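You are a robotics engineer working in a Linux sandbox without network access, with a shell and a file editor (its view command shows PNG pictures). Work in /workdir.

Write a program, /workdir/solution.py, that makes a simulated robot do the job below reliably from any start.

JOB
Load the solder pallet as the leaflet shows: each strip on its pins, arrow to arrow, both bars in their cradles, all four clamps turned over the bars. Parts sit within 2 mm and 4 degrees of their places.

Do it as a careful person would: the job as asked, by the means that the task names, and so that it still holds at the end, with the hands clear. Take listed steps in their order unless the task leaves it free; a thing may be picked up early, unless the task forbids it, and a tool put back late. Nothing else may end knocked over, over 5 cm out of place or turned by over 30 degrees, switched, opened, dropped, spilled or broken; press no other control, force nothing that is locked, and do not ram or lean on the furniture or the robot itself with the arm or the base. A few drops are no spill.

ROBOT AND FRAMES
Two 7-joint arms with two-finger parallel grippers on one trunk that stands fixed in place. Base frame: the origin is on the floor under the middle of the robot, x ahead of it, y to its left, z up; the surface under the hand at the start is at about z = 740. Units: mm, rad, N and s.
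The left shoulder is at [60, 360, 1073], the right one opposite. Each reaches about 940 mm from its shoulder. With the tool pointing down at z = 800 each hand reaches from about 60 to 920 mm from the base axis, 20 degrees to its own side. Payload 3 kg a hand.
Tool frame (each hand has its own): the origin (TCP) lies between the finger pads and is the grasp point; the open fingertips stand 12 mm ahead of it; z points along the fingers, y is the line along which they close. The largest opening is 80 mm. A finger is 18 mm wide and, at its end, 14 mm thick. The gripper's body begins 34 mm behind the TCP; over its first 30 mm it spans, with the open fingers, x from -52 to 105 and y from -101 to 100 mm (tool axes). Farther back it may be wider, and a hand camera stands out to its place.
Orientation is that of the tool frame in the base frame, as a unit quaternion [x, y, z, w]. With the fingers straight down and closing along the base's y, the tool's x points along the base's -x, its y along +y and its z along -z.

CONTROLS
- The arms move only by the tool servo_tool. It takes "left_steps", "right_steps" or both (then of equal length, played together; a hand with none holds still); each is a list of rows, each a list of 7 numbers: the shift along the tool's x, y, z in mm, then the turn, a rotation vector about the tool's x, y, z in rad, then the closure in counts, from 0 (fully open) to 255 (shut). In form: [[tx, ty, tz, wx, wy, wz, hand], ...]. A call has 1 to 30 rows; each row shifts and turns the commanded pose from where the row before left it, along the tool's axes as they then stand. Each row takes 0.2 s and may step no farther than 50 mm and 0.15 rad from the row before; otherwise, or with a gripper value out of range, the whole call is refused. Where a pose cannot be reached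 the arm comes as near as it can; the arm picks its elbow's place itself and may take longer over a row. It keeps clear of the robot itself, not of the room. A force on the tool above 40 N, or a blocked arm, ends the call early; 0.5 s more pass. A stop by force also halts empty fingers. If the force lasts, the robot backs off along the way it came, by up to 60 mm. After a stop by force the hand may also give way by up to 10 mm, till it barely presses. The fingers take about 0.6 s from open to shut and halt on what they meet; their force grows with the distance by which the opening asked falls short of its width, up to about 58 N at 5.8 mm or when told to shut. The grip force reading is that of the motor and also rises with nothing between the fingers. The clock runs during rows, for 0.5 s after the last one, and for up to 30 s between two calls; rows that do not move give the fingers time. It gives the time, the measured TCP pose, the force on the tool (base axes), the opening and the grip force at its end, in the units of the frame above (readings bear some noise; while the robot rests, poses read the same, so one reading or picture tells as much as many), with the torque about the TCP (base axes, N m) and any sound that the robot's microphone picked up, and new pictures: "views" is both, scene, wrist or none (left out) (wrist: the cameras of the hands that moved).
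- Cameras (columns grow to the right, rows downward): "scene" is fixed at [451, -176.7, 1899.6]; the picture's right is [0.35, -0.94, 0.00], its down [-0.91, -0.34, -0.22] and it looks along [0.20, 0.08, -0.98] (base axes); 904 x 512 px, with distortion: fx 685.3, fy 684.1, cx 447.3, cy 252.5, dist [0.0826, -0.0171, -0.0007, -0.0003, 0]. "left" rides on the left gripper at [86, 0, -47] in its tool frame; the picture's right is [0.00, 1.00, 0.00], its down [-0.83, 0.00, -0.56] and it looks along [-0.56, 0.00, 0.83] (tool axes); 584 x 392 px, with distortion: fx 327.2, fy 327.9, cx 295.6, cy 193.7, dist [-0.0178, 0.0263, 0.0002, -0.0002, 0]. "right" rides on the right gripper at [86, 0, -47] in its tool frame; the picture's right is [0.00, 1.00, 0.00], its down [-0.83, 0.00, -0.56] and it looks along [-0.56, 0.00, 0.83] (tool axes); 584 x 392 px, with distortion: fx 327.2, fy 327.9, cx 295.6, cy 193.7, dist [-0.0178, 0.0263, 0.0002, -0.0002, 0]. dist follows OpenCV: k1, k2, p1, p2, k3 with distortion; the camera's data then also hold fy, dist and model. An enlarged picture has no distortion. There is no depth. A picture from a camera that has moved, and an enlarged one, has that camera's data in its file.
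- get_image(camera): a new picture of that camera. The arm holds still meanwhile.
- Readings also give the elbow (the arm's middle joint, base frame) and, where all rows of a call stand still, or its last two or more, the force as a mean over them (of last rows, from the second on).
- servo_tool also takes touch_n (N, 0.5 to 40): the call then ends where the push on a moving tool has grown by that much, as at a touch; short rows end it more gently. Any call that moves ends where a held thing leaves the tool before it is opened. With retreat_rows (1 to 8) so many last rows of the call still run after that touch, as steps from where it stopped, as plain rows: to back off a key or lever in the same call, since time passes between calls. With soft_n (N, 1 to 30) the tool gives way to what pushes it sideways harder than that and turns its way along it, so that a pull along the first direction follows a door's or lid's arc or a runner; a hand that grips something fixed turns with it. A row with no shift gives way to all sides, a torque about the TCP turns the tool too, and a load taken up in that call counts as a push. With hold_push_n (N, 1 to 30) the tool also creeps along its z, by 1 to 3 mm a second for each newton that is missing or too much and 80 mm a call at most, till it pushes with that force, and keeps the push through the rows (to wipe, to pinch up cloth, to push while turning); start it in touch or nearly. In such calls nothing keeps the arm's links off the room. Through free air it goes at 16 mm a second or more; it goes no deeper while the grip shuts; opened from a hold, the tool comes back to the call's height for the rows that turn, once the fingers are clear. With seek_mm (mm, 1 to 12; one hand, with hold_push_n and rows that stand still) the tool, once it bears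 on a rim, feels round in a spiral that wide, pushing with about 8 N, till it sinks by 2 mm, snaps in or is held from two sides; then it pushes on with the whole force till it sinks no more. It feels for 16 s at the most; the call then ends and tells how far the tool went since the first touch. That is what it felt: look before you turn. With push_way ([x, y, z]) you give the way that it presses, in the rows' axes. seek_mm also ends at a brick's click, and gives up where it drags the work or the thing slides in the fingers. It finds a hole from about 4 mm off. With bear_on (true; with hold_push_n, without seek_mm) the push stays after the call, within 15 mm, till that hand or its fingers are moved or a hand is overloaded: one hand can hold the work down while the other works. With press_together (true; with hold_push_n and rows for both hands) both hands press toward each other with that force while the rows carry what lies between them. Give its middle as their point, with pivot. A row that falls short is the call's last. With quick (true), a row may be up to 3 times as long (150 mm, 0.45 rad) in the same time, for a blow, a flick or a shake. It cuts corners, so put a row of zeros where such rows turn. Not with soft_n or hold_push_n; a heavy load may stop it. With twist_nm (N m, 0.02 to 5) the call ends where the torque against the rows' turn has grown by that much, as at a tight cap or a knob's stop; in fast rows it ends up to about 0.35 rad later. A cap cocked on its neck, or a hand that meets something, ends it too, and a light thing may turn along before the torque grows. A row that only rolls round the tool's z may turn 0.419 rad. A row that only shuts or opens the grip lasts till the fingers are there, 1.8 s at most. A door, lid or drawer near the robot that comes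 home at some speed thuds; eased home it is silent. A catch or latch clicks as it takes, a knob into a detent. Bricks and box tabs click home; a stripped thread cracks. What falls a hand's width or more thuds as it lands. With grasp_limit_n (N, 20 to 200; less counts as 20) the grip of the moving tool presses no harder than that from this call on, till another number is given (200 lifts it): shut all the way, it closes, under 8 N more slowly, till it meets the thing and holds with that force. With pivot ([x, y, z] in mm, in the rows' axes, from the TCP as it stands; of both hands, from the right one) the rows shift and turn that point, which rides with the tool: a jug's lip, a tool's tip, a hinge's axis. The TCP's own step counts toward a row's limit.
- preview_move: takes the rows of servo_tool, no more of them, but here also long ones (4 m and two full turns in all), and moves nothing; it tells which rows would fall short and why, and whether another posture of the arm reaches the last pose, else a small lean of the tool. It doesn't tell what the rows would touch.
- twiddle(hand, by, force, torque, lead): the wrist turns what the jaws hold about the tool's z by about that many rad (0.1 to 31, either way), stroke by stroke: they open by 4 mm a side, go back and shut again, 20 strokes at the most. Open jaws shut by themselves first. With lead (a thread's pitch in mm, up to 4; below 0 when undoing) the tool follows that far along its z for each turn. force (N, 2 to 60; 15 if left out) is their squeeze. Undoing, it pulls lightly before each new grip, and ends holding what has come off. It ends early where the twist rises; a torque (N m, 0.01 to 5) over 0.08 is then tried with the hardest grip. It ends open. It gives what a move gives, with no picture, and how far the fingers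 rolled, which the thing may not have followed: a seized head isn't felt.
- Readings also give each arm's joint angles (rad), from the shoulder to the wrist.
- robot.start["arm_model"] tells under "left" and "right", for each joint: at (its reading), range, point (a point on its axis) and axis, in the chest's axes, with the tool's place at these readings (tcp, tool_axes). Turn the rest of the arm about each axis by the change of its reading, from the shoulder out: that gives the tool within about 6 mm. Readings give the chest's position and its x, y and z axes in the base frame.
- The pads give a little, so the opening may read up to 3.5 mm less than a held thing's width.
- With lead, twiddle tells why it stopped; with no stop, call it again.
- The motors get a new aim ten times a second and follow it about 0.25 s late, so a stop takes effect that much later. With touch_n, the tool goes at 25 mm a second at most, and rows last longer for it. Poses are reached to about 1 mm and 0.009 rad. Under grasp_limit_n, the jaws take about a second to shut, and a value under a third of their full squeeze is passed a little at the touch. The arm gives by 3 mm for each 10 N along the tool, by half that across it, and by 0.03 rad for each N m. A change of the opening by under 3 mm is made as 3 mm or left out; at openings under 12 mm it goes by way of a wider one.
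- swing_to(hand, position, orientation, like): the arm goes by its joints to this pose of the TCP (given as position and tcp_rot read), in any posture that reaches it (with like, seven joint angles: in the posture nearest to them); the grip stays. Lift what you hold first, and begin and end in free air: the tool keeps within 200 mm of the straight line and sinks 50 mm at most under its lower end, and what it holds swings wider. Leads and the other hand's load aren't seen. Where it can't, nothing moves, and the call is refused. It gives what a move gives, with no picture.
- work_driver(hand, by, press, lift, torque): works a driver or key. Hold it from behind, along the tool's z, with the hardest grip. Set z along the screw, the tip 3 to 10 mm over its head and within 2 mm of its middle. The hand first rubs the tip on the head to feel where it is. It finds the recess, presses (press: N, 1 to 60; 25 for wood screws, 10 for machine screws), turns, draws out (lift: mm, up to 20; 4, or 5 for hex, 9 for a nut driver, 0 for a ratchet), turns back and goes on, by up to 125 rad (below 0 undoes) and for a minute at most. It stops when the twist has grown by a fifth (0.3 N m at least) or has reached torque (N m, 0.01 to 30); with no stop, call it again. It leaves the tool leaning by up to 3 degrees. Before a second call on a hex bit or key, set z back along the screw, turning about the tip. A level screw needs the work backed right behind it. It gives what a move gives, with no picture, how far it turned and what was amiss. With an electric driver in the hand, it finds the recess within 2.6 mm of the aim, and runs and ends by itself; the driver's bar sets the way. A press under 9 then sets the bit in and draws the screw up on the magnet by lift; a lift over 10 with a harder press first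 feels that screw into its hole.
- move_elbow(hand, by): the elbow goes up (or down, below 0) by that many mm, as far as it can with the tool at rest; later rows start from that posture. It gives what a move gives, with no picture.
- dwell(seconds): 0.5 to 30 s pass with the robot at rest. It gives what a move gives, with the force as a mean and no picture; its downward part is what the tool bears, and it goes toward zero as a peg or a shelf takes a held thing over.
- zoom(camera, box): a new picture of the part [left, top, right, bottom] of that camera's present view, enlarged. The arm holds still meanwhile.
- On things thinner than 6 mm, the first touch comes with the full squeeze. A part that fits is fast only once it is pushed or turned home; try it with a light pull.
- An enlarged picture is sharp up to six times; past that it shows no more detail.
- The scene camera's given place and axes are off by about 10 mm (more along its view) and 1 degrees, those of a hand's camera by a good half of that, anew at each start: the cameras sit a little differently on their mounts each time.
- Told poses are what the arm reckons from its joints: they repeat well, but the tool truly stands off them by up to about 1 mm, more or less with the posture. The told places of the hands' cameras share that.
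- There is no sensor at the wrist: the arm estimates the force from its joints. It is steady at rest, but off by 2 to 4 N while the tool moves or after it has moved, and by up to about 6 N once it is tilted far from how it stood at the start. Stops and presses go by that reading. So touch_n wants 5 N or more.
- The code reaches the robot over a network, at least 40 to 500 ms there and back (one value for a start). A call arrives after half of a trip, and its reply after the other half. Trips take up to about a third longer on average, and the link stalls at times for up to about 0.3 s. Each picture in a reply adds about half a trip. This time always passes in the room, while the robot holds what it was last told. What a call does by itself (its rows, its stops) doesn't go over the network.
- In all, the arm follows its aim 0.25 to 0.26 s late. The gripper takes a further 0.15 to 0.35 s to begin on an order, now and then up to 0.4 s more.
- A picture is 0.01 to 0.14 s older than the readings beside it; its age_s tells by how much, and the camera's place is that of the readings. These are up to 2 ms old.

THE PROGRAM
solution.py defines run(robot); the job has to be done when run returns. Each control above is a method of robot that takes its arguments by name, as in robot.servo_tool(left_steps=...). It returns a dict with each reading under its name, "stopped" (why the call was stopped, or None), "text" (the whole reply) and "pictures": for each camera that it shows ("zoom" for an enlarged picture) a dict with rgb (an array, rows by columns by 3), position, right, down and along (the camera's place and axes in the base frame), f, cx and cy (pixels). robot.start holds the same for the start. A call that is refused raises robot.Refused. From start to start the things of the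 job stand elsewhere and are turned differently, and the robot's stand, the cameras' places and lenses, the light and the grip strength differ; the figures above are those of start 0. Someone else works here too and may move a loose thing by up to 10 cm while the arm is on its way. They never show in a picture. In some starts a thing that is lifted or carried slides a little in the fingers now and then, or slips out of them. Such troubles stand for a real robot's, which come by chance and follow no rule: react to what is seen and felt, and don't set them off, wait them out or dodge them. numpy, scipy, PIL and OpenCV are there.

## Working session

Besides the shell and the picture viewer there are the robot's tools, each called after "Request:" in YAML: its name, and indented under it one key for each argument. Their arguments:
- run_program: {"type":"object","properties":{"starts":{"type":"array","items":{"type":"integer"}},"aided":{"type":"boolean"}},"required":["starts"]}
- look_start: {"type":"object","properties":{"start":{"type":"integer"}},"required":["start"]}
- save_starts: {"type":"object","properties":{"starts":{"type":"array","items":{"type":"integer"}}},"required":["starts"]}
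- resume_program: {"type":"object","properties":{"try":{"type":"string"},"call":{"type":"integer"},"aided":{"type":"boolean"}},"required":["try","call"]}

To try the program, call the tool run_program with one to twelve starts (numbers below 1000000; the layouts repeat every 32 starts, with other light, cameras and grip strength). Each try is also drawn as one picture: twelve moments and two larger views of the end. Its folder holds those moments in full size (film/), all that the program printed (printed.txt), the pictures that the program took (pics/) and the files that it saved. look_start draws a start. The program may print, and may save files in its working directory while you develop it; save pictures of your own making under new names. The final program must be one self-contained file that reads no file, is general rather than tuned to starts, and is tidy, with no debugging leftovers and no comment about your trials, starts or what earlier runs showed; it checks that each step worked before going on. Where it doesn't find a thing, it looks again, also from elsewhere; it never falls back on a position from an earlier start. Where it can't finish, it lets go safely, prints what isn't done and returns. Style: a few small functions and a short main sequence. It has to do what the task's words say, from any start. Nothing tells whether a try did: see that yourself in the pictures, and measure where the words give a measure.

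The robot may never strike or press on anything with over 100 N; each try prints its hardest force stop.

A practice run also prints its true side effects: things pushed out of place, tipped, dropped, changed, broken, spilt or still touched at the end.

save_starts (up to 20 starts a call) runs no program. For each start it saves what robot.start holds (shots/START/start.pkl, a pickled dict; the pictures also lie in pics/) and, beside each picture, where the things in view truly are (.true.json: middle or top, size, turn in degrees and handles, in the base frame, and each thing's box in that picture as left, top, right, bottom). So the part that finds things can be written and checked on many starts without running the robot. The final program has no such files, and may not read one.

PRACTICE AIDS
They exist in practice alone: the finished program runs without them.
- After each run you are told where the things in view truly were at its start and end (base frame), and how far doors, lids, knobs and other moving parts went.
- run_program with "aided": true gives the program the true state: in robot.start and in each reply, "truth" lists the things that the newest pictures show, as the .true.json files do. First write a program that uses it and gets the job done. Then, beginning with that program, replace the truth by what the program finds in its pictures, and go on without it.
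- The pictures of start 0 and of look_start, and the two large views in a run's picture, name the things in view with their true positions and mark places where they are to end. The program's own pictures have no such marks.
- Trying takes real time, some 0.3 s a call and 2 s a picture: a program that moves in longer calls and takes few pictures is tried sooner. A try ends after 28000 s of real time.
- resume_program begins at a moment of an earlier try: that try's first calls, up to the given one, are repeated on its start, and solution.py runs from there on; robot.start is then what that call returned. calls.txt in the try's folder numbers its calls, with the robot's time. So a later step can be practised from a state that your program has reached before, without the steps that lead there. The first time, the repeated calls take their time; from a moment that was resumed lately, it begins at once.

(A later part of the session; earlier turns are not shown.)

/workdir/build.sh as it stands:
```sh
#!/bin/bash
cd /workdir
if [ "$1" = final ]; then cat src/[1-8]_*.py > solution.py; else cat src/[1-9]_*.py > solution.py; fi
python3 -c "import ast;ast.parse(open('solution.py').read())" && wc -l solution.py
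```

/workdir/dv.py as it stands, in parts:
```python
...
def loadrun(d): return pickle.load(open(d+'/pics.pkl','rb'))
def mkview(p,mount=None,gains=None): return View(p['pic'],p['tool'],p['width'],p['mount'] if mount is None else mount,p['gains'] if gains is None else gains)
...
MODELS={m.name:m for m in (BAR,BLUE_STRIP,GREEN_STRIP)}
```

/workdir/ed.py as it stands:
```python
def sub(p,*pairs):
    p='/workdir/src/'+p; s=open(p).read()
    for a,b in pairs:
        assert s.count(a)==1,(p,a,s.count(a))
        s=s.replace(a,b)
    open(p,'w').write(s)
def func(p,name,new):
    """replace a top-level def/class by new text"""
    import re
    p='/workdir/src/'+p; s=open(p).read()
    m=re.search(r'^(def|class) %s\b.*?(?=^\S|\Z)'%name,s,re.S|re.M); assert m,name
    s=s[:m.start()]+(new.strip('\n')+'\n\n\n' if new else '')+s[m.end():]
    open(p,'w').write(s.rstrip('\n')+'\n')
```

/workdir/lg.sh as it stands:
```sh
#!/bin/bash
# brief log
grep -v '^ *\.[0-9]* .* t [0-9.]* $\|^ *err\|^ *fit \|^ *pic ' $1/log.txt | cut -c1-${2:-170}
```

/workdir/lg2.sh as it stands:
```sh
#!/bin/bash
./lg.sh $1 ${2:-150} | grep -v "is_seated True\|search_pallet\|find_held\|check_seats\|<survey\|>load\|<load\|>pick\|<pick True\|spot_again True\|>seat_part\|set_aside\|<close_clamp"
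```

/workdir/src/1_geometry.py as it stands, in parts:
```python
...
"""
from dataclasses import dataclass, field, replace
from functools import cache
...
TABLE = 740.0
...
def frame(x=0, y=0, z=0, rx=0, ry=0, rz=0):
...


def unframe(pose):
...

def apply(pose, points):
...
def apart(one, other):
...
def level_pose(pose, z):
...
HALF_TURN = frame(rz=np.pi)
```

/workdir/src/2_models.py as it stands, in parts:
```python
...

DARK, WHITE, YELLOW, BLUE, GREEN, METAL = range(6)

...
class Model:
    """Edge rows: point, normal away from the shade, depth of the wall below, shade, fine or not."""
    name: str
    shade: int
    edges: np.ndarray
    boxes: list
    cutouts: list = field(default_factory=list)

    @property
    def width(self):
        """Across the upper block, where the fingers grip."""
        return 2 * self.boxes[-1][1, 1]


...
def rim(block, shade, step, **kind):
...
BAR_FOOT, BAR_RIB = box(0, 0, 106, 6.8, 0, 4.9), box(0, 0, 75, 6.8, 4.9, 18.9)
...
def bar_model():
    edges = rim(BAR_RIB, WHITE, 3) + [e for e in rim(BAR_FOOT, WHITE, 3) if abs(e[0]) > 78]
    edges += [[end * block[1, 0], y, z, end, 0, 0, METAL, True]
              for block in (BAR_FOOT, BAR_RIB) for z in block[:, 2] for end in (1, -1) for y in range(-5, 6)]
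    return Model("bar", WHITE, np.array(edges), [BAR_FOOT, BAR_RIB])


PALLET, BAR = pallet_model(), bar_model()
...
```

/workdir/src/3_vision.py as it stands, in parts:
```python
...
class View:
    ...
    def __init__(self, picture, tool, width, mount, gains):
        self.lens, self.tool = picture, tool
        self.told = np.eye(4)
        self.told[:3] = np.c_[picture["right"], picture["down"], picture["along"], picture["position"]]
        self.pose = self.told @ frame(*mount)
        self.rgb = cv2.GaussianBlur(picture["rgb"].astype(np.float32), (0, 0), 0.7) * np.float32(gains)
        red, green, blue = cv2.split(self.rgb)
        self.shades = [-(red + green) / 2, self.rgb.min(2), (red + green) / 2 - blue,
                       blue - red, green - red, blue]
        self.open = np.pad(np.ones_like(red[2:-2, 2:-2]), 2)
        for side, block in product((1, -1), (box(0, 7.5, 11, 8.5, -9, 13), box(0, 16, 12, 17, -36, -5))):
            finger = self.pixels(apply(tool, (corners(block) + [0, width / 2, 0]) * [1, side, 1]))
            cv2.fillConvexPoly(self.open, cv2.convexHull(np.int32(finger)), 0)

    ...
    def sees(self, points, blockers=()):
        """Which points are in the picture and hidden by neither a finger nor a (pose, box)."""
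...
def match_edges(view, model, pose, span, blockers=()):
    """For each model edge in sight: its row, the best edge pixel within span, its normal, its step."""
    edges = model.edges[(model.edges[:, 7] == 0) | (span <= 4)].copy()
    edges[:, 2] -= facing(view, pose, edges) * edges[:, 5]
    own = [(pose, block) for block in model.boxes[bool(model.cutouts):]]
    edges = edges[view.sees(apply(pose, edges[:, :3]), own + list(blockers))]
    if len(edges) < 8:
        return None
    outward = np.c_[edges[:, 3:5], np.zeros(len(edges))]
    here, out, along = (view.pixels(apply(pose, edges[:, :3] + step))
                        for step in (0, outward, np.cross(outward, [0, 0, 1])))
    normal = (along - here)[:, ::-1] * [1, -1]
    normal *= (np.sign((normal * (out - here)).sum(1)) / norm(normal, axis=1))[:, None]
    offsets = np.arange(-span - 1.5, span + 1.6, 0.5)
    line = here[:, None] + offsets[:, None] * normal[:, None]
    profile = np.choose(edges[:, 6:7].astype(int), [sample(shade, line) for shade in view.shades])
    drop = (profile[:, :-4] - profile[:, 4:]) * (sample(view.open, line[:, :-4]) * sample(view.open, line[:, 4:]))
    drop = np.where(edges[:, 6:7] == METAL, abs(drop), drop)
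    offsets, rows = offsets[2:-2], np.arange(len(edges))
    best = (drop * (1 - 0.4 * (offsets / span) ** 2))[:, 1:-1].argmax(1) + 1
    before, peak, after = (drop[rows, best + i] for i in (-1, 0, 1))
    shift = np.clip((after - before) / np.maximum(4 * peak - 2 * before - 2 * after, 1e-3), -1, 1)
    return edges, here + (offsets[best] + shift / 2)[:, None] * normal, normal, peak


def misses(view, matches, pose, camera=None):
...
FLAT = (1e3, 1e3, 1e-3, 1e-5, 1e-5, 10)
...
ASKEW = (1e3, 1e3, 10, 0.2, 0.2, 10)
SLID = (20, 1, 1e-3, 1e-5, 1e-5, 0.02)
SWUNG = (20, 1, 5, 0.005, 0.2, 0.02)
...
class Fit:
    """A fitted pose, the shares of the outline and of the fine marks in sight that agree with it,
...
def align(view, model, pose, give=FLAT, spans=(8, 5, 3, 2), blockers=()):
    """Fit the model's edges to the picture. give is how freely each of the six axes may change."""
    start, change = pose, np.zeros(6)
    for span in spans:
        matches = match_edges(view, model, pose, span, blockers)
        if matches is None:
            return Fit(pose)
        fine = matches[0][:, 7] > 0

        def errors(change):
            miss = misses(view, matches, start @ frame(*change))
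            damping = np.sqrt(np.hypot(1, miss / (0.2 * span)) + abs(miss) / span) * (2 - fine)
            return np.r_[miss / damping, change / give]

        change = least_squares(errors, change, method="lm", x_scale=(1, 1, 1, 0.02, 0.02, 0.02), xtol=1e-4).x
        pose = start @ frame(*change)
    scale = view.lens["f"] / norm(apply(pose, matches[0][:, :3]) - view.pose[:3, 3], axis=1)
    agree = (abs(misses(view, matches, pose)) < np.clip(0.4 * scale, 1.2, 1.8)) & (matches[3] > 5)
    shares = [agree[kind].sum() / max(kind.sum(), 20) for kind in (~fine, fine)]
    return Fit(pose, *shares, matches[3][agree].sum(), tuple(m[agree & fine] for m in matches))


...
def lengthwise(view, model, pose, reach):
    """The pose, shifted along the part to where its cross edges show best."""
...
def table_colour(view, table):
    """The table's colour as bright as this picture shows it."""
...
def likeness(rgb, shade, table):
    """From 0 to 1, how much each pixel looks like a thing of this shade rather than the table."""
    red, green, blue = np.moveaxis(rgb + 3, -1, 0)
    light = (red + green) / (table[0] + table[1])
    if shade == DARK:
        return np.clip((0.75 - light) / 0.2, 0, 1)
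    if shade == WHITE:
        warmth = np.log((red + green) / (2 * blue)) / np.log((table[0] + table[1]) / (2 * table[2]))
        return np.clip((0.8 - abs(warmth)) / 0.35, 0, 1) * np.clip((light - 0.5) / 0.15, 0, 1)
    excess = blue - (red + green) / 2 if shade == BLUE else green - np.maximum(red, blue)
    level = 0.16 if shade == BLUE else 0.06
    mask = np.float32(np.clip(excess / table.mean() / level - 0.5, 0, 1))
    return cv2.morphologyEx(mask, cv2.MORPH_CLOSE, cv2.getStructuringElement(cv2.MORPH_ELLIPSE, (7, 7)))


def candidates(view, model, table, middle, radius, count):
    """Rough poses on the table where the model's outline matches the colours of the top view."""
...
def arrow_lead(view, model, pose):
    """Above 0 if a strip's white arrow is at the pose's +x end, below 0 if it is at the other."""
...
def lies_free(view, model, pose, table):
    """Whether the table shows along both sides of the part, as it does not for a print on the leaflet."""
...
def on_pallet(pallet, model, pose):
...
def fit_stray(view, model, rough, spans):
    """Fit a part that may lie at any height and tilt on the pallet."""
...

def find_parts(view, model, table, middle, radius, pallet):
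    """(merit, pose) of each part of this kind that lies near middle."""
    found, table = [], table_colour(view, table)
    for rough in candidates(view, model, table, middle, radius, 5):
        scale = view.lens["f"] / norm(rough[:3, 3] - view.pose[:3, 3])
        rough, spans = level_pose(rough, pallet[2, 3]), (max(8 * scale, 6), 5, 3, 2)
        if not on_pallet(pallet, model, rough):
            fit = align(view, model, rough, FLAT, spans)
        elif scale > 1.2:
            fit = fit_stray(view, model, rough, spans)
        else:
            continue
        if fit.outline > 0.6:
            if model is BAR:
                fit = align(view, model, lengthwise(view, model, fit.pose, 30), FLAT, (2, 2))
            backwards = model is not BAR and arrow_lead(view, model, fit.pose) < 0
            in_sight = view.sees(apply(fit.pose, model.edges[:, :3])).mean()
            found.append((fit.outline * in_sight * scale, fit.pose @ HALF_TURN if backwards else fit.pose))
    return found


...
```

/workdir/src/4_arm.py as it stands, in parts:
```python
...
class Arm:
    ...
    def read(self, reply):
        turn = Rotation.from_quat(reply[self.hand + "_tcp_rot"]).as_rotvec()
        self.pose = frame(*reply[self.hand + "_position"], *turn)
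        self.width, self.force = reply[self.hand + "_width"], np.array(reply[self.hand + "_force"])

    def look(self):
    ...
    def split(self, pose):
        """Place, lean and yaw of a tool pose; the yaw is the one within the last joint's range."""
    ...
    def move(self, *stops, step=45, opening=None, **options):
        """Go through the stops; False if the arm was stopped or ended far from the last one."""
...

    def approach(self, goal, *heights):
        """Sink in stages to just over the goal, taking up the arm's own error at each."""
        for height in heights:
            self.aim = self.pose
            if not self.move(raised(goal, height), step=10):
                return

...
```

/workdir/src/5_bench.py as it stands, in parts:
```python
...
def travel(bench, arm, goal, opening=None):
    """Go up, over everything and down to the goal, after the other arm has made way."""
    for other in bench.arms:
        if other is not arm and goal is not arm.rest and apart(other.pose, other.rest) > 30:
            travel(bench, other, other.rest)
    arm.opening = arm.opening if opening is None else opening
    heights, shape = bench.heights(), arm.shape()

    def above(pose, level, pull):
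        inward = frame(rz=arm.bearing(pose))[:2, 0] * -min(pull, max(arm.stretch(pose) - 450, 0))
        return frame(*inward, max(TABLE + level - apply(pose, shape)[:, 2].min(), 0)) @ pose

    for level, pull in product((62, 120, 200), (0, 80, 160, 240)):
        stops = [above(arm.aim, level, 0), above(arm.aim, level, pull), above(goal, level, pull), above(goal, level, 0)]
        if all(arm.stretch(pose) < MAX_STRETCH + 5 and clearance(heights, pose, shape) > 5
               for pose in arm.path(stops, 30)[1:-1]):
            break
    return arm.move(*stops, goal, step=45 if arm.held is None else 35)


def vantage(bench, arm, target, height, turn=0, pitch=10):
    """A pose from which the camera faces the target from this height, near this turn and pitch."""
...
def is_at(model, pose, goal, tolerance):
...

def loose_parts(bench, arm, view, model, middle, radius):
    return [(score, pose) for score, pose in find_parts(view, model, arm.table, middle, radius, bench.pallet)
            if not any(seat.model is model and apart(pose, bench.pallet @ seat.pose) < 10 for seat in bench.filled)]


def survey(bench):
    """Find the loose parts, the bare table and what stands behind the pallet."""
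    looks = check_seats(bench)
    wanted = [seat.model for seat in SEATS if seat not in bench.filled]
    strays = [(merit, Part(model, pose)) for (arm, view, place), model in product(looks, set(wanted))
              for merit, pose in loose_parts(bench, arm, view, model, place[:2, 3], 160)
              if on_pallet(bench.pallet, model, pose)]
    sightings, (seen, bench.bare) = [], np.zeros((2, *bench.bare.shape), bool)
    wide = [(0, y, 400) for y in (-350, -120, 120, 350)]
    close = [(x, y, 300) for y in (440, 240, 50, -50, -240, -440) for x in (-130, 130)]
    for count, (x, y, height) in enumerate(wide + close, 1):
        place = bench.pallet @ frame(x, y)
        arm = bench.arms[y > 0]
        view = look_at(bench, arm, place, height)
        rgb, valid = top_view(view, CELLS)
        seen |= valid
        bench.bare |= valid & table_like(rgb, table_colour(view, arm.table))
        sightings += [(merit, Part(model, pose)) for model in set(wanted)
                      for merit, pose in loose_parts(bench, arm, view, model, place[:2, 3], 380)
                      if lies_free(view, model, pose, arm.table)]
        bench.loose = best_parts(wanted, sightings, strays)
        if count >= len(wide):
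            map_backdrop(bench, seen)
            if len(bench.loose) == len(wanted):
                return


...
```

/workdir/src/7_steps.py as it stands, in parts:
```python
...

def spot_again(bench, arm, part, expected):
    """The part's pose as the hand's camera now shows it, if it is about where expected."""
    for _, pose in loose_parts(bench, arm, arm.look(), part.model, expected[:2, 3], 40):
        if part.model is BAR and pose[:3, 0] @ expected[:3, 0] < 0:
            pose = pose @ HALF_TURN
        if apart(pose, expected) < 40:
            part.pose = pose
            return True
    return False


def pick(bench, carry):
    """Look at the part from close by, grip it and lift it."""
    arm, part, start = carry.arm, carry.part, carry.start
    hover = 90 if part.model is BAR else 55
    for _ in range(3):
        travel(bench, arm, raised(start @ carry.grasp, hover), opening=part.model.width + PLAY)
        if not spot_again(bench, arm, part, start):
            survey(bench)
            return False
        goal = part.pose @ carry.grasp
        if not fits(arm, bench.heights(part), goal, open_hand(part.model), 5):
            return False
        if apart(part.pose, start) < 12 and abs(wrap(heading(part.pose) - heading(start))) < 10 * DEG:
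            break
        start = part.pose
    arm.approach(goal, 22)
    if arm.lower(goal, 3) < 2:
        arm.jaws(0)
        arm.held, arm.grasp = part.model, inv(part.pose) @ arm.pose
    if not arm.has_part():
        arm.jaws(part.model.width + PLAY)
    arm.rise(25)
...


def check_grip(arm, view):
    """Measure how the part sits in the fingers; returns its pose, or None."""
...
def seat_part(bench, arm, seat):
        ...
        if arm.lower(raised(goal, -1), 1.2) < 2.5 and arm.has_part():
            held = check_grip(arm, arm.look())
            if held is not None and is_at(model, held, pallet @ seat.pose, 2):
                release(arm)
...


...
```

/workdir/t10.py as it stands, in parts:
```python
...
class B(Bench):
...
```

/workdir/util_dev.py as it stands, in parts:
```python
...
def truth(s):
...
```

```bash
cd /workdir && python3 - <<'E'
from ed import *
sub('2_models.py',
 ("DARK, WHITE, YELLOW, BLUE, GREEN, METAL = range(6)","DARK, WHITE, YELLOW, BLUE, GREEN, GREY, SHINY = range(7)"),
 ("    cutouts: list = field(default_factory=list)\n","    cutouts: list = field(default_factory=list)\n    bevel: float = 0\n"),
 ("rim(BAR_RIB, WHITE, 3) + [e for e in rim(BAR_FOOT, WHITE, 3)","rim(BAR_RIB, GREY, 3) + [e for e in rim(BAR_FOOT, GREY, 3)"),
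 ("end, 0, 0, METAL, True]","end, 0, 0, SHINY, True]"),
 ('Model("bar", WHITE, np.array(edges), [BAR_FOOT, BAR_RIB])','Model("bar", GREY, np.array(edges), [BAR_FOOT, BAR_RIB], bevel=0.45)'))
sub('3_vision.py',
 ("""        self.shades = [-(red + green) / 2, self.rgb.min(2), (red + green) / 2 - blue,
                       blue - red, green - red, blue]""",
  """        self.shades = [-(red + green) / 2, self.rgb.min(2), (red + green) / 2 - blue, blue - red, green - red,
                       self.rgb.min(2) - 1.5 * np.ptp(self.rgb, 2), blue]"""),
 ("edges[:, 6:7] == METAL","edges[:, 6:7] == SHINY"),
 ("    if shade == WHITE:\n","    if shade == GREY:\n"),
 ("SLID = (20, 1, 1e-3, 1e-5, 1e-5, 0.02)","SLID = (20, 1, 1e-3, 1e-5, 1e-5, 1e-5)"),
 ("    agree = (abs(misses(view, matches, pose)) < np.clip(0.4 * scale, 1.2, 1.8)) & (matches[3] > 5)\n",
  "    tolerance = np.clip(0.4 * scale, 1.2, 1.8) + model.bevel * scale * ~fine\n    agree = (abs(misses(view, matches, pose)) < tolerance) & (matches[3] > 5)\n"))
func('3_vision.py','find_parts','''
def fit_part(view, model, rough, pallet):
    """(merit, pose) of the part that lies about there, on the table or the pallet; the merit is 0 if none does."""
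    scale = view.lens["f"] / norm(rough[:3, 3] - view.pose[:3, 3])
    rough, spans = level_pose(rough, pallet[2, 3]), (max(8 * scale, 6), 5, 3, 2)
    if not on_pallet(pallet, model, rough):
        fit = align(view, model, rough, FLAT, spans)
    else:
        fit = fit_stray(view, model, rough, spans) if scale > 1.2 else Fit(rough)
    if model is BAR and fit.outline > 0.3:
        fit = align(view, model, lengthwise(view, model, fit.pose, 40), FLAT, (3, 2))
    if fit.outline < 0.6:
        return 0, rough
    backwards = model is not BAR and arrow_lead(view, model, fit.pose) < 0
    in_sight = view.sees(apply(fit.pose, model.edges[:, :3])).mean()
    return fit.outline * in_sight * scale, fit.pose @ HALF_TURN if backwards else fit.pose
''')
func('5_bench.py','loose_parts','''
def loose_parts(bench, arm, view, model, place, radius, guesses=()):
    """(merit, pose) of each part of this kind that lies near the place and not in a seat."""
    roughs = candidates(view, model, table_colour(view, arm.table), place[:2, 3], radius, 5)
    return [(merit, pose) for merit, pose in (fit_part(view, model, rough, bench.pallet) for rough in [*roughs, *guesses])
            if merit and not any(seat.model is model and apart(pose, bench.pallet @ seat.pose) < 10
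                                 for seat in bench.filled)]
''')
sub('5_bench.py',("model, place[:2, 3], 160)","model, place, 160)"),("model, place[:2, 3], 380)","model, place, 380)"),
 ("""    for other in bench.arms:
        if other is not arm and goal is not arm.rest and apart(other.pose, other.rest) > 30:
            travel(bench, other, other.rest)
""","""    for each in bench.arms if goal is not arm.rest else ():
        if abs(each.joints[0]) > 1.3 or each is not arm and apart(each.pose, each.rest) > 30:
            travel(bench, each, each.rest)
"""),
 ("    return arm.move(*stops, goal, step=45 if arm.held is None else 35)\n",
  "    arm.move(*stops, goal, step=45 if arm.held is None else 35)\n    if goal is arm.rest:\n        arm.unwind()\n"),
 ('"""Go up, over everything and down to the goal, after the other arm has made way."""','"""Go up, over everything and down to the goal. The other arm, and a twisted one, first go to rest."""'))
sub('4_arm.py',
 ("""        self.width, self.force = reply[self.hand + "_width"], np.array(reply[self.hand + "_force"])
""","""        self.width, self.joints = reply[self.hand + "_width"], reply[self.hand + "_joint angles"]
"""),
 ("""    def approach(self, goal, *heights):""",'''    def unwind(self):
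        """At rest, bring the elbow back over the shoulder; it drifts round as the hand goes to and fro."""
        turn = Rotation.from_matrix(self.rest[:3, :3]).as_quat()
        with suppress(self.robot.Refused):
            self.read(self.robot.swing_to(hand=self.hand, position=self.rest[:3, 3].tolist(), orientation=turn.tolist(),
                                          like=[0, -0.7, 0, 2.8, 0, 1.1, 0]))
            self.aim = self.pose

    def approach(self, goal, *heights):'''))
sub('1_geometry.py',("from dataclasses import","from contextlib import suppress\nfrom dataclasses import"))
func('7_steps.py','spot_again','''
def spot_again(bench, arm, part, expected):
    """Take the part's pose from a new picture of the hand's camera, if it is about where expected."""
    sightings = [(merit, pose) for merit, pose in loose_parts(bench, arm, arm.look(), part.model, expected, 40, [expected])
                 if apart(pose, expected) < 40]
    if sightings:
        _, pose = max(sightings, key=lambda sighting: sighting[0])
        part.pose = pose @ HALF_TURN if part.model is BAR and pose[:3, 0] @ expected[:3, 0] < 0 else pose
    return bool(sightings)
''')
sub('7_steps.py',
 ("        arm.held, arm.grasp = part.model, inv(part.pose) @ arm.pose\n",
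  "        squared = unframe(inv(goal) @ arm.pose) * (1, 0, 1, 0, 1, 0)\n        arm.held, arm.grasp = part.model, carry.grasp @ frame(*squared)\n"),
 ("            held = check_grip(arm, arm.look())\n            if held is not None and is_at(",
  "            # A clamp's wing may now hide the bar's end; the cradles only let it down if it is right.\n            held = arm.pose @ inv(arm.grasp) if model is BAR else check_grip(arm, arm.look())\n            if held is not None and is_at("))
E
grep -n "force" src/[1-8]*.py | head; grep -n "find_parts" *.py | cut -c1-80; cat t15.py | head -30; cat test_det.py | head -40
```

```text
solution.py:430:def find_parts(view, model, table, middle, radius, pallet):
t13.py:10:        f=find_parts(v,BAR,p['table'],e[:2,3],40,p['pallet'][2,3]); pr
t2.py:9:                for sc,P in find_parts(v,m,p['table'],p['pallet'][:2,3]+
t8.py:5:    for sc,P in find_parts(v,BAR,p['table'],mid,40,p['pallet'][2,3]): pr
# replay sightings of survey pictures: t15.py RUN first last
from dv import *
from t10 import B
def f(v): return '[%.1f %.1f %.1f h%.0f t%.0f]'%(*v[:3,3],heading(v)/DEG,np.arccos(min(v[2,2],1))/DEG)
R=loadrun(sys.argv[1]); a,b=map(int,sys.argv[2:4])
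for i in range(a,min(b+1,len(R['pics']))):
    p=R['pics'][i]
    if 'survey' not in p['tag'] or 'search' in p['tag']: continue
    v=mkview(p); bn=B(p); c=v.pose; t=c[:3,3]+c[:3,2]*(c[2,3]-TABLE)/-c[2,2]
    class A: table=p['table']
    out=[]
    for m in {s.model for s in SEATS if s not in bn.filled}:
        for sc,q in loose_parts(bn,A,v,m,t[:2],380):
            ft=align(v,m,q,ASKEW if on_pallet(bn.pallet,m,q) else FLAT,(2,))
            out.append('%s%s %.2f o%.2f d%.2f %s%s'%(m.name[:3],f(q),sc,ft.outline,ft.detail,'P'*int(on_pallet(bn.pallet,m,q)),'F'*int(lies_free(v,m,q,p['table']))))
    print(i,*out)
import sys,time
for f in ('1_geometry','2_models','3_vision'): exec(open(f'src/{f}.py').read())
from util_dev import *
def tool(S,h):
    T=np.eye(4); T[:3,:3]=Rotation.from_quat(S[h+'_tcp_rot']).as_matrix(); T[:3,3]=S[h+'_position']; return T
for s in range(32):
    S=start(s); T=truth(s); h='right'
    v=View(S['pictures'][h],tool(S,h),80,np.zeros(6),np.ones(3))
    tb=np.percentile(v.rgb.reshape(-1,3),65,axis=0)
    t0=time.time()
    C=candidates(v,PALLET,tb,(650,-150),300,2)
    Pt=[t for t in T if 'pallet' in t['name']][0]['centre']
    o=[]
    for c in C[:1]:
        r=[align(v,PALLET,c@f,LOOSE) for f in (np.eye(4),HALF_TURN)]
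        n=[0 if x[2] is None else int(x[2][0][:,7].sum()) for x in r]
        p,q,m=r[np.argmax(n)]
        pl=np.median(sample(v.rgb,v.pixels(apply(p,[[(x,y,12) for x in (-110,-20,0,20,110) for y in (-125,-100,100,125)]])))[0],0)
        tb=np.median(sample(v.rgb,v.pixels(apply(p,[[(x,y,0) for x in (-70,-60,50,60) for y in (-58,0,58)]])))[0],0)
        wh=np.median(sample(v.rgb,v.pixels(apply(p,[[(-10.5,y+6,12) for y in (-58,0,58)]])))[0],0)
        print(s,len(C),(c[:2,3]-Pt[:2]).round(),(p[:3,3]-[*Pt[:2],740]).round(1),round(heading(p)/DEG,1),round(q,2),n,'plate',int(pl[1]),(pl/pl[1]).round(2)[::2],'table',int(tb[1]),(tb/tb[1]*pl[1]/pl).round(2)[::2],'white',int(wh[1]),(wh/wh[1]*pl[1]/pl).round(2)[::2],round(time.time()-t0,1))
```

```bash
cd /workdir && cat util_dev.py | head -20; python3 - <<'E'
import json,glob
f=glob.glob('/workdir/shots/3/pics/*scene.true.json')[0]; print(open(f).read()[:500])
E
sed -i 's/loose_parts(bn,A,v,m,t\[:2\],380)/loose_parts(bn,A,v,m,frame(*t),380)/' t15.py
```

```text
import json,pickle,glob,numpy as np
def truth(s):
    d={}
    for c in ('scene','left','right'):
        for t in json.load(open(f'shots/{s}/pics/000_{c}.true.json'))['things']:
            d[(t['name'],tuple(t['centre']))]=t
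    return list(d.values())
def start(s): return pickle.load(open(f'shots/{s}/start.pkl','rb'))
{"time_s": 0.0, "things": [{"name": "green socket strip", "centre": [679.0, 164.0, 748.0], "size": [34.0, 92.0, 16.0], "yaw": -136.0, "tilt": 0, "foot_top_z": [740.0, 756.0], "box": [403, 301, 434, 352]}, {"name": "green socket strip", "centre": [782.0, -275.0, 748.0], "size": [34.0, 92.0, 16.0], "yaw": 149.0, "tilt": 0, "foot_top_z": [740.0, 756.0]}, {"name": "green socket strip", "centre": [677.0, 342.0, 748.0], "size": [34.0, 92.0, 16.0], "yaw": 119.0, "tilt": 0, "foot_top_z": [740.0, 756.0],
```

```bash
cd /workdir && cat > t22.py <<'E'
# first survey of each run against the layout's truth
from dv import *
from t10 import B
from util_dev import truth
import time
for run in sys.argv[1:]:
    R=loadrun(run); T=truth(int(run.split('start')[1])%32); t0=time.time(); good={}; bad=[]
    for i,p in enumerate(R['pics']):
        if 'load' in p['tag']: break
        if not p['tag'].endswith('survey/look_at'): continue
        v=mkview(p); bn=B(p); c=v.pose; t=c[:3,3]+c[:3,2]*(c[2,3]-TABLE)/-c[2,2]
        class A: table=p['table']
        for m in MODELS.values():
            for sc,q in loose_parts(bn,A,v,m,frame(*t),380):
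                if not lies_free(v,m,q,p['table']): continue
                d,k=min((norm(q[:2,3]-x['centre'][:2]),k) for k,x in enumerate(T) if m.name.split()[0] in x['name'].split())
                if d<6: good[k]=max(good.get(k,(0,)),(round(sc,2),round(d,1),m.name[:2]))
                else: bad.append((i,m.name[:3],round(sc,2),int(d)))
    print(run[5:],len(good),' '.join('%s:%.2f/%.1f'%(g[2],g[0],g[1]) for g in good.values()),'BAD',*['%d:%s/%.2f/%d'%b for b in bad],'%.0fs'%(time.time()-t0))
E
python3 t22.py runs/015_* runs/016_* runs/011_start9 runs/011_start2 runs/014_* 2>&1 | tail -14
```

```text
015_start70 8 ba:0.68/0.8 bl:0.78/1.6 bl:0.71/1.3 gr:0.53/4.8 gr:0.59/2.0 gr:0.50/3.7 ba:0.80/0.6 bl:0.68/1.1 BAD 7s
015_start84 8 ba:0.76/0.3 bl:0.81/1.6 bl:0.64/3.0 gr:0.46/5.4 ba:0.63/0.9 bl:0.52/3.2 gr:0.81/0.6 gr:0.63/0.5 BAD 17:gre/0.35/6 6s
016_start100 8 ba:0.75/1.2 bl:0.81/0.1 bl:0.81/1.0 gr:0.51/2.0 gr:0.81/1.1 bl:0.57/3.9 gr:0.79/1.4 ba:0.77/1.1 BAD 7s
016_start102 8 ba:0.84/0.5 bl:1.01/1.1 gr:0.75/0.4 gr:0.99/0.3 ba:0.94/0.5 bl:0.99/0.7 gr:0.88/0.8 bl:0.91/0.1 BAD 19s
016_start107 7 ba:0.74/2.4 bl:0.53/5.5 gr:0.59/2.7 gr:0.79/0.7 ba:0.73/0.6 bl:0.78/0.3 gr:0.51/2.2 BAD 17:blu/0.42/7 17:gre/0.49/6 7s
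016_start113 8 ba:0.72/0.6 bl:0.53/4.0 bl:0.42/4.8 gr:0.53/4.8 gr:0.52/3.8 ba:0.63/0.5 bl:0.65/1.5 gr:0.75/1.2 BAD 7s
016_start123 8 ba:0.70/1.4 bl:0.93/1.9 bl:1.12/1.0 bl:0.91/1.0 ba:0.84/0.8 gr:1.02/0.6 gr:1.04/0.5 gr:0.90/2.1 BAD 17s
016_start99 8 ba:0.67/3.0 bl:0.70/1.3 bl:0.82/1.1 gr:0.54/4.5 gr:0.82/0.8 ba:0.72/1.1 bl:0.54/3.9 gr:0.60/1.9 BAD 17:blu/0.47/6 7s
011_start9 8 ba:0.59/1.8 bl:0.56/3.7 bl:0.79/2.2 gr:0.59/1.6 ba:0.67/1.0 gr:0.78/1.1 bl:0.79/0.7 gr:0.53/3.0 BAD 14:gre/0.43/7 7s
011_start2 8 ba:0.66/1.5 bl:0.79/0.9 bl:0.80/0.8 gr:0.52/3.0 gr:0.58/1.6 gr:0.80/0.9 ba:0.68/0.7 bl:0.77/1.1 BAD 8s
014_start13 8 ba:0.71/1.8 bl:0.81/1.0 gr:1.03/0.9 gr:0.65/3.1 ba:0.84/1.1 bl:1.00/0.5 gr:1.03/0.6 bl:0.63/3.0 BAD 21:bar/0.49/40 13s
014_start30 8 ba:0.77/0.7 bl:0.76/0.6 gr:0.72/1.0 gr:1.07/0.5 bl:0.99/1.9 ba:0.94/1.9 gr:1.06/1.1 bl:0.58/3.1 BAD 18:gre/0.42/6 13s
```

```bash
cd /workdir && ./build.sh
```

```text
1309 solution.py
```

Request:
run_program:
  starts: [99,123]

```text
start 99: the program ran to its end; ended at 768 s after 314 calls; force stops 0; side effects: none; picture: runs/018_start99/film.png
truly, at the start (base frame, mm): green socket strip middle [679.0, 164.0, 748.0], turned -136.0 degrees; green socket strip middle [782.0, -275.0, 748.0], turned 149.0 degrees; green socket strip middle [677.0, 342.0, 748.0], turned 119.0 degrees; blue socket strip middle [638.0, -297.0, 748.0], turned 95.0 degrees; blue socket strip middle [810.0, 169.0, 748.0], turned -65.0 degrees; blue socket strip middle [754.0, -395.0, 748.0], turned 83.0 degrees; hold-down bar middle [805.0, 367.0, 749.0], turned -99.0 degrees; hold-down bar middle [870.0, -491.0, 749.0], turned 115.0 degrees; front right turn clamp middle [708.0, -189.0, 774.0], turned to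 0.0 degrees (shut 0.0, open 90.0); front left turn clamp middle [708.0, 49.0, 774.0], turned to 0.0 degrees (shut 0.0, open 90.0); black solder pallet middle [765.0, -70.0, 752.0], turned -90.0 degrees; back right turn clamp middle [828.0, -189.0, 774.0], turned to 0.0 degrees (shut 0.0, open 90.0); back left turn clamp middle [828.0, 49.0, 774.0], turned to 0.0 degrees (shut 0.0, open 90.0)
truly, at the end (base frame, mm): green socket strip middle [706.0, -10.0, 751.0], turned -92.0 degrees; green socket strip middle [702.0, -126.0, 751.0], turned -92.0 degrees; green socket strip middle [704.0, -68.0, 751.0], turned -92.0 degrees; blue socket strip middle [826.0, -14.0, 751.0], turned -92.0 degrees; blue socket strip middle [822.0, -129.0, 751.0], turned -92.0 degrees; blue socket strip middle [824.0, -71.0, 751.0], turned -92.0 degrees; hold-down bar middle [704.0, -67.0, 769.0], turned -92.0 degrees; hold-down bar middle [824.0, -71.0, 769.0], turned -92.0 degrees
truly, parts that move: front right turn clamp turns from 0 (shut) to 90 (open) degrees: 0 at the start, 0 to 90 on the way, 90 at the end; front left turn clamp turns from 0 (shut) to 90 (open) degrees: 0 at the start, 0 to 90 on the way, 90 at the end; back right turn clamp turns from 0 (shut) to 90 (open) degrees: 0 at the start, 0 to 90 on the way, 90 at the end; back left turn clamp turns from 0 (shut) to 90 (open) degrees: 0 at the start, 0 to 90 on the way, 90 at the end
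The pallet is loaded and clamped.

start 123: the program ran to its end; ended at 599 s after 292 calls; force stops 0; side effects: none; picture: runs/018_start123/film.png
truly, at the start (base frame, mm): green socket strip middle [595.0, 25.0, 748.0], turned 118.0 degrees; green socket strip middle [910.0, -373.0, 748.0], turned -1.0 degrees; green socket strip middle [795.0, 132.0, 748.0], turned 172.0 degrees; blue socket strip middle [629.0, -382.0, 748.0], turned -170.0 degrees; blue socket strip middle [839.0, 7.0, 748.0], turned 95.0 degrees; blue socket strip middle [539.0, -245.0, 748.0], turned 14.0 degrees; hold-down bar middle [702.0, 302.0, 749.0], turned 63.0 degrees; hold-down bar middle [800.0, -556.0, 749.0], turned 92.0 degrees; front right turn clamp middle [658.0, -289.0, 774.0], turned to 0.0 degrees (shut 0.0, open 90.0); back right turn clamp middle [778.0, -289.0, 774.0], turned to 0.0 degrees (shut 0.0, open 90.0); black solder pallet middle [715.0, -170.0, 752.0], turned -90.0 degrees; front left turn clamp middle [658.0, -51.0, 774.0], turned to 0.0 degrees (shut 0.0, open 90.0); back left turn clamp middle [778.0, -51.0, 774.0], turned to 0.0 degrees (shut 0.0, open 90.0)
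truly, at the end (base frame, mm): green socket strip middle [657.0, -110.0, 751.0], turned -91.0 degrees; green socket strip middle [655.0, -226.0, 751.0], turned -91.0 degrees; green socket strip middle [655.0, -168.0, 751.0], turned -91.0 degrees; blue socket strip middle [775.0, -169.0, 751.0], turned -91.0 degrees; blue socket strip middle [775.0, -227.0, 751.0], turned -91.0 degrees; blue socket strip middle [776.0, -111.0, 751.0], turned -91.0 degrees; hold-down bar middle [656.0, -168.0, 769.0], turned 89.0 degrees; hold-down bar middle [775.0, -169.0, 769.0], turned 89.0 degrees; front right turn clamp middle [654.0, -284.0, 774.0], turned to 90.0 degrees (shut 0.0, open 90.0)
truly, parts that move: front right turn clamp turns from 0 (shut) to 90 (open) degrees: 0 at the start, 0 to 90 on the way, 90 at the end; back right turn clamp turns from 0 (shut) to 90 (open) degrees: 0 at the start, 0 to 90 on the way, 90 at the end; front left turn clamp turns from 0 (shut) to 90 (open) degrees: 0 at the start, 0 to 90 on the way, 90 at the end; back left turn clamp turns from 0 (shut) to 90 (open) degrees: 0 at the start, 0 to 90 on the way, 90 at the end
The pallet is loaded and clamped.
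```

```bash
cd /workdir; cat > sm.py <<'E'
# one-line summary of troubles per run
import sys,re,collections,numpy as np
for run in sys.argv[1:]:
    L=[l.strip() for l in open(run+'/log.txt')]; c=collections.Counter(); j=0; sl=[]; F=0
    for i,l in enumerate(L):
        for k in ('>survey','<pick False','<seat_part False','<put_down False','>put_down','>drag','<spot_again False','<find_held None','<track_pallet None','<clamp_angle None','>calibrate','<plan None'):
            if l.startswith(k): c[k.strip('<>')]+=1
        if 'STOP' in l: c['STOP '+re.sub(r'.*hand\): ','',l)[:24]]+=1
        m=re.search(r'F (\[.*?\]) j \[(\S+),',l)
        if m:
            j=max(j,abs(float(m.group(2)))); F=max(F,np.linalg.norm(eval(m.group(1))))
            if re.search(r' t [\d.]+ +[a-z]',l) and 'sound' in l: c['sound']+=1
        if l.startswith('slide'):
            v=eval(l[l.index('['):])
            if max(map(abs,v))>2.5: sl.append(l[6:9]+'%.0f/%.0f'%(v[0],v[4]))
    tries=sum(1 for i,l in enumerate(L) if l.startswith('err') and L[i-2].startswith('err') and L[i-4].startswith('err'))
    print(run[5:],'lowerings',tries,'clamplooks',sum(l.startswith('<clamp_angle') for l in L),'j1 %.1f F %.0f'%(j,F),dict(c),*sl)
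E
python3 sm.py runs/018_*
```

```text
018_start123 lowerings 9 clamplooks 8 j1 0.8 F 7 {'calibrate': 2, 'survey': 1, 'drag': 2}
018_start99 lowerings 8 clamplooks 8 j1 0.6 F 7 {'calibrate': 2, 'survey': 3, 'STOP the held thing left the ': 1, 'seat_part False': 1, 'put_down': 1, 'spot_again False': 1, 'pick False': 2, 'STOP the force on the tool ch': 1}
```

View /workdir/runs/018_start99/film.png

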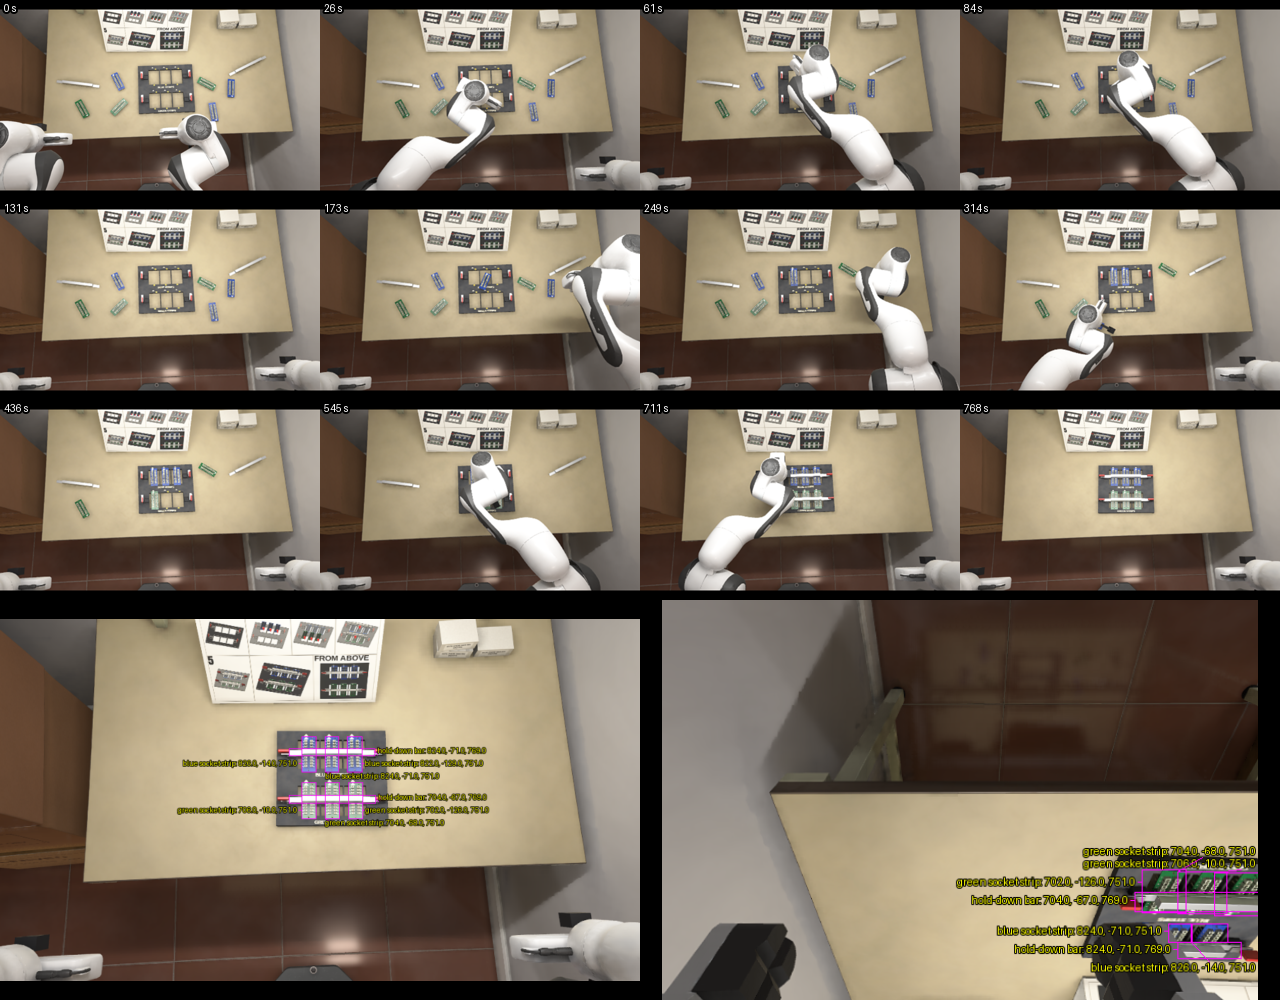

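```bash
cd /workdir && ./lg2.sh runs/018_start99 170 | grep -v "track_pallet \[\|is_seated\|slide\|calibrate\|fit_mount" | head -36
```

```text
>survey 
  <plan Carry(right blue strip[637.6 -297.3 740.2 h-174.5 t0.0] [-24.0 0.0 24.0 h180.0 t10.0] c4.0 None) 0.0s
    .57 r [786.3 -44.1 827.6 h160.1 t7.6] w 0.00 F [-1.1, -1.2, -0.6] j [0.1, 1.1, 0.5, 1.1, -0.6, 0.9, -2.1] t 151.10 STOP stopped in row 27 (right hand): the held thing
  <seat_part False 0.1s
  >survey 
  <plan Carry(right blue strip[798.2 -67.6 749.7 h-23.5 t10.7] [-24.0 0.0 24.0 h180.0 t10.0] c4.0 None) 0.0s
  <seat_part True 0.3s
  <plan Carry(right blue strip[749.7 -394.1 740.2 h-6.4 t0.0] [-12.0 0.0 23.3 h180.0 t5.0] c2.0 None) 0.0s
  <seat_part True 0.3s
  <plan Carry(left blue strip[812.2 170.5 740.2 h25.0 t0.0] [0.0 0.0 22.6 h0.0 t0.0] c0.0 [600.0 90.0 740.2 h60.0 t0.0]) 0.0s
  >put_down  left [600.0 90.0 740.2 h60.0 t0.0]
  <put_down True 0.1s
  <plan Carry(right blue strip[600.0 90.0 740.2 h60.0 t0.0] [-12.0 0.0 22.6 h0.0 t0.0] c1.0 None) 0.0s
  <seat_part True 0.7s
  <plan Carry(left green strip[678.9 164.7 740.2 h-45.9 t0.0] [0.0 0.0 22.6 h0.0 t0.0] c0.0 None) 0.0s
  <seat_part True 0.3s
  <plan Carry(right green strip[782.2 -273.2 740.2 h-120.9 t0.0] [0.0 0.0 22.6 h180.0 t0.0] c0.0 None) 0.0s
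    <spot_again False 0.2s
    >survey 
  <pick False 9.5s
  <plan Carry(left green strip[678.3 342.8 740.2 h-151.4 t0.0] [0.0 0.0 22.6 h0.0 t0.0] c0.0 None) 0.0s
  <seat_part True 0.3s
  <plan Carry(right green strip[850.7 -288.4 740.2 h54.7 t0.0] [-12.0 0.0 22.6 h0.0 t0.0] c1.0 None) 0.0s
  <pick False 0.2s
  <plan Carry(right green strip[854.3 -286.2 740.2 h-124.5 t0.0] [12.0 -0.0 22.6 h180.0 t0.0] c1.0 None) 0.0s
    .214 r [718.6 -128.4 766.5 h-179.8 t0.1] w 20.40 F [-0.7, 0.9, 1.5] j [-0.0, 0.9, 0.4, 1.5, -0.5, 0.8, -2.5] t 523.70 STOP stopped in row 10 (right hand): the force o
  <seat_part True 0.8s
  <plan Carry(right bar[868.5 -490.6 740.2 h115.2 t0.0] [-56.0 0.0 19.4 h0.0 t10.0] c5.7 None) 0.0s
  <seat_part True 0.3s
  <plan Carry(left bar[804.7 367.8 740.2 h80.9 t0.0] [36.0 -0.0 18.0 h180.0 t0.0] c0.0 None) 0.0s
  <seat_part True 0.3s
>close_clamp  (60 -1)
  <plan_turn (right 0.00 0 [0.0, 0.16, 0.33, 0.49, 0.65, 0.82, 0.98, 1.14, 1.31, 1.47, 1.63, 1.8]) 0.0s
  <clamp_angle -0.03 0.1s
  <clamp_angle 1.57 0.1s
>close_clamp  (-60 -1)
```

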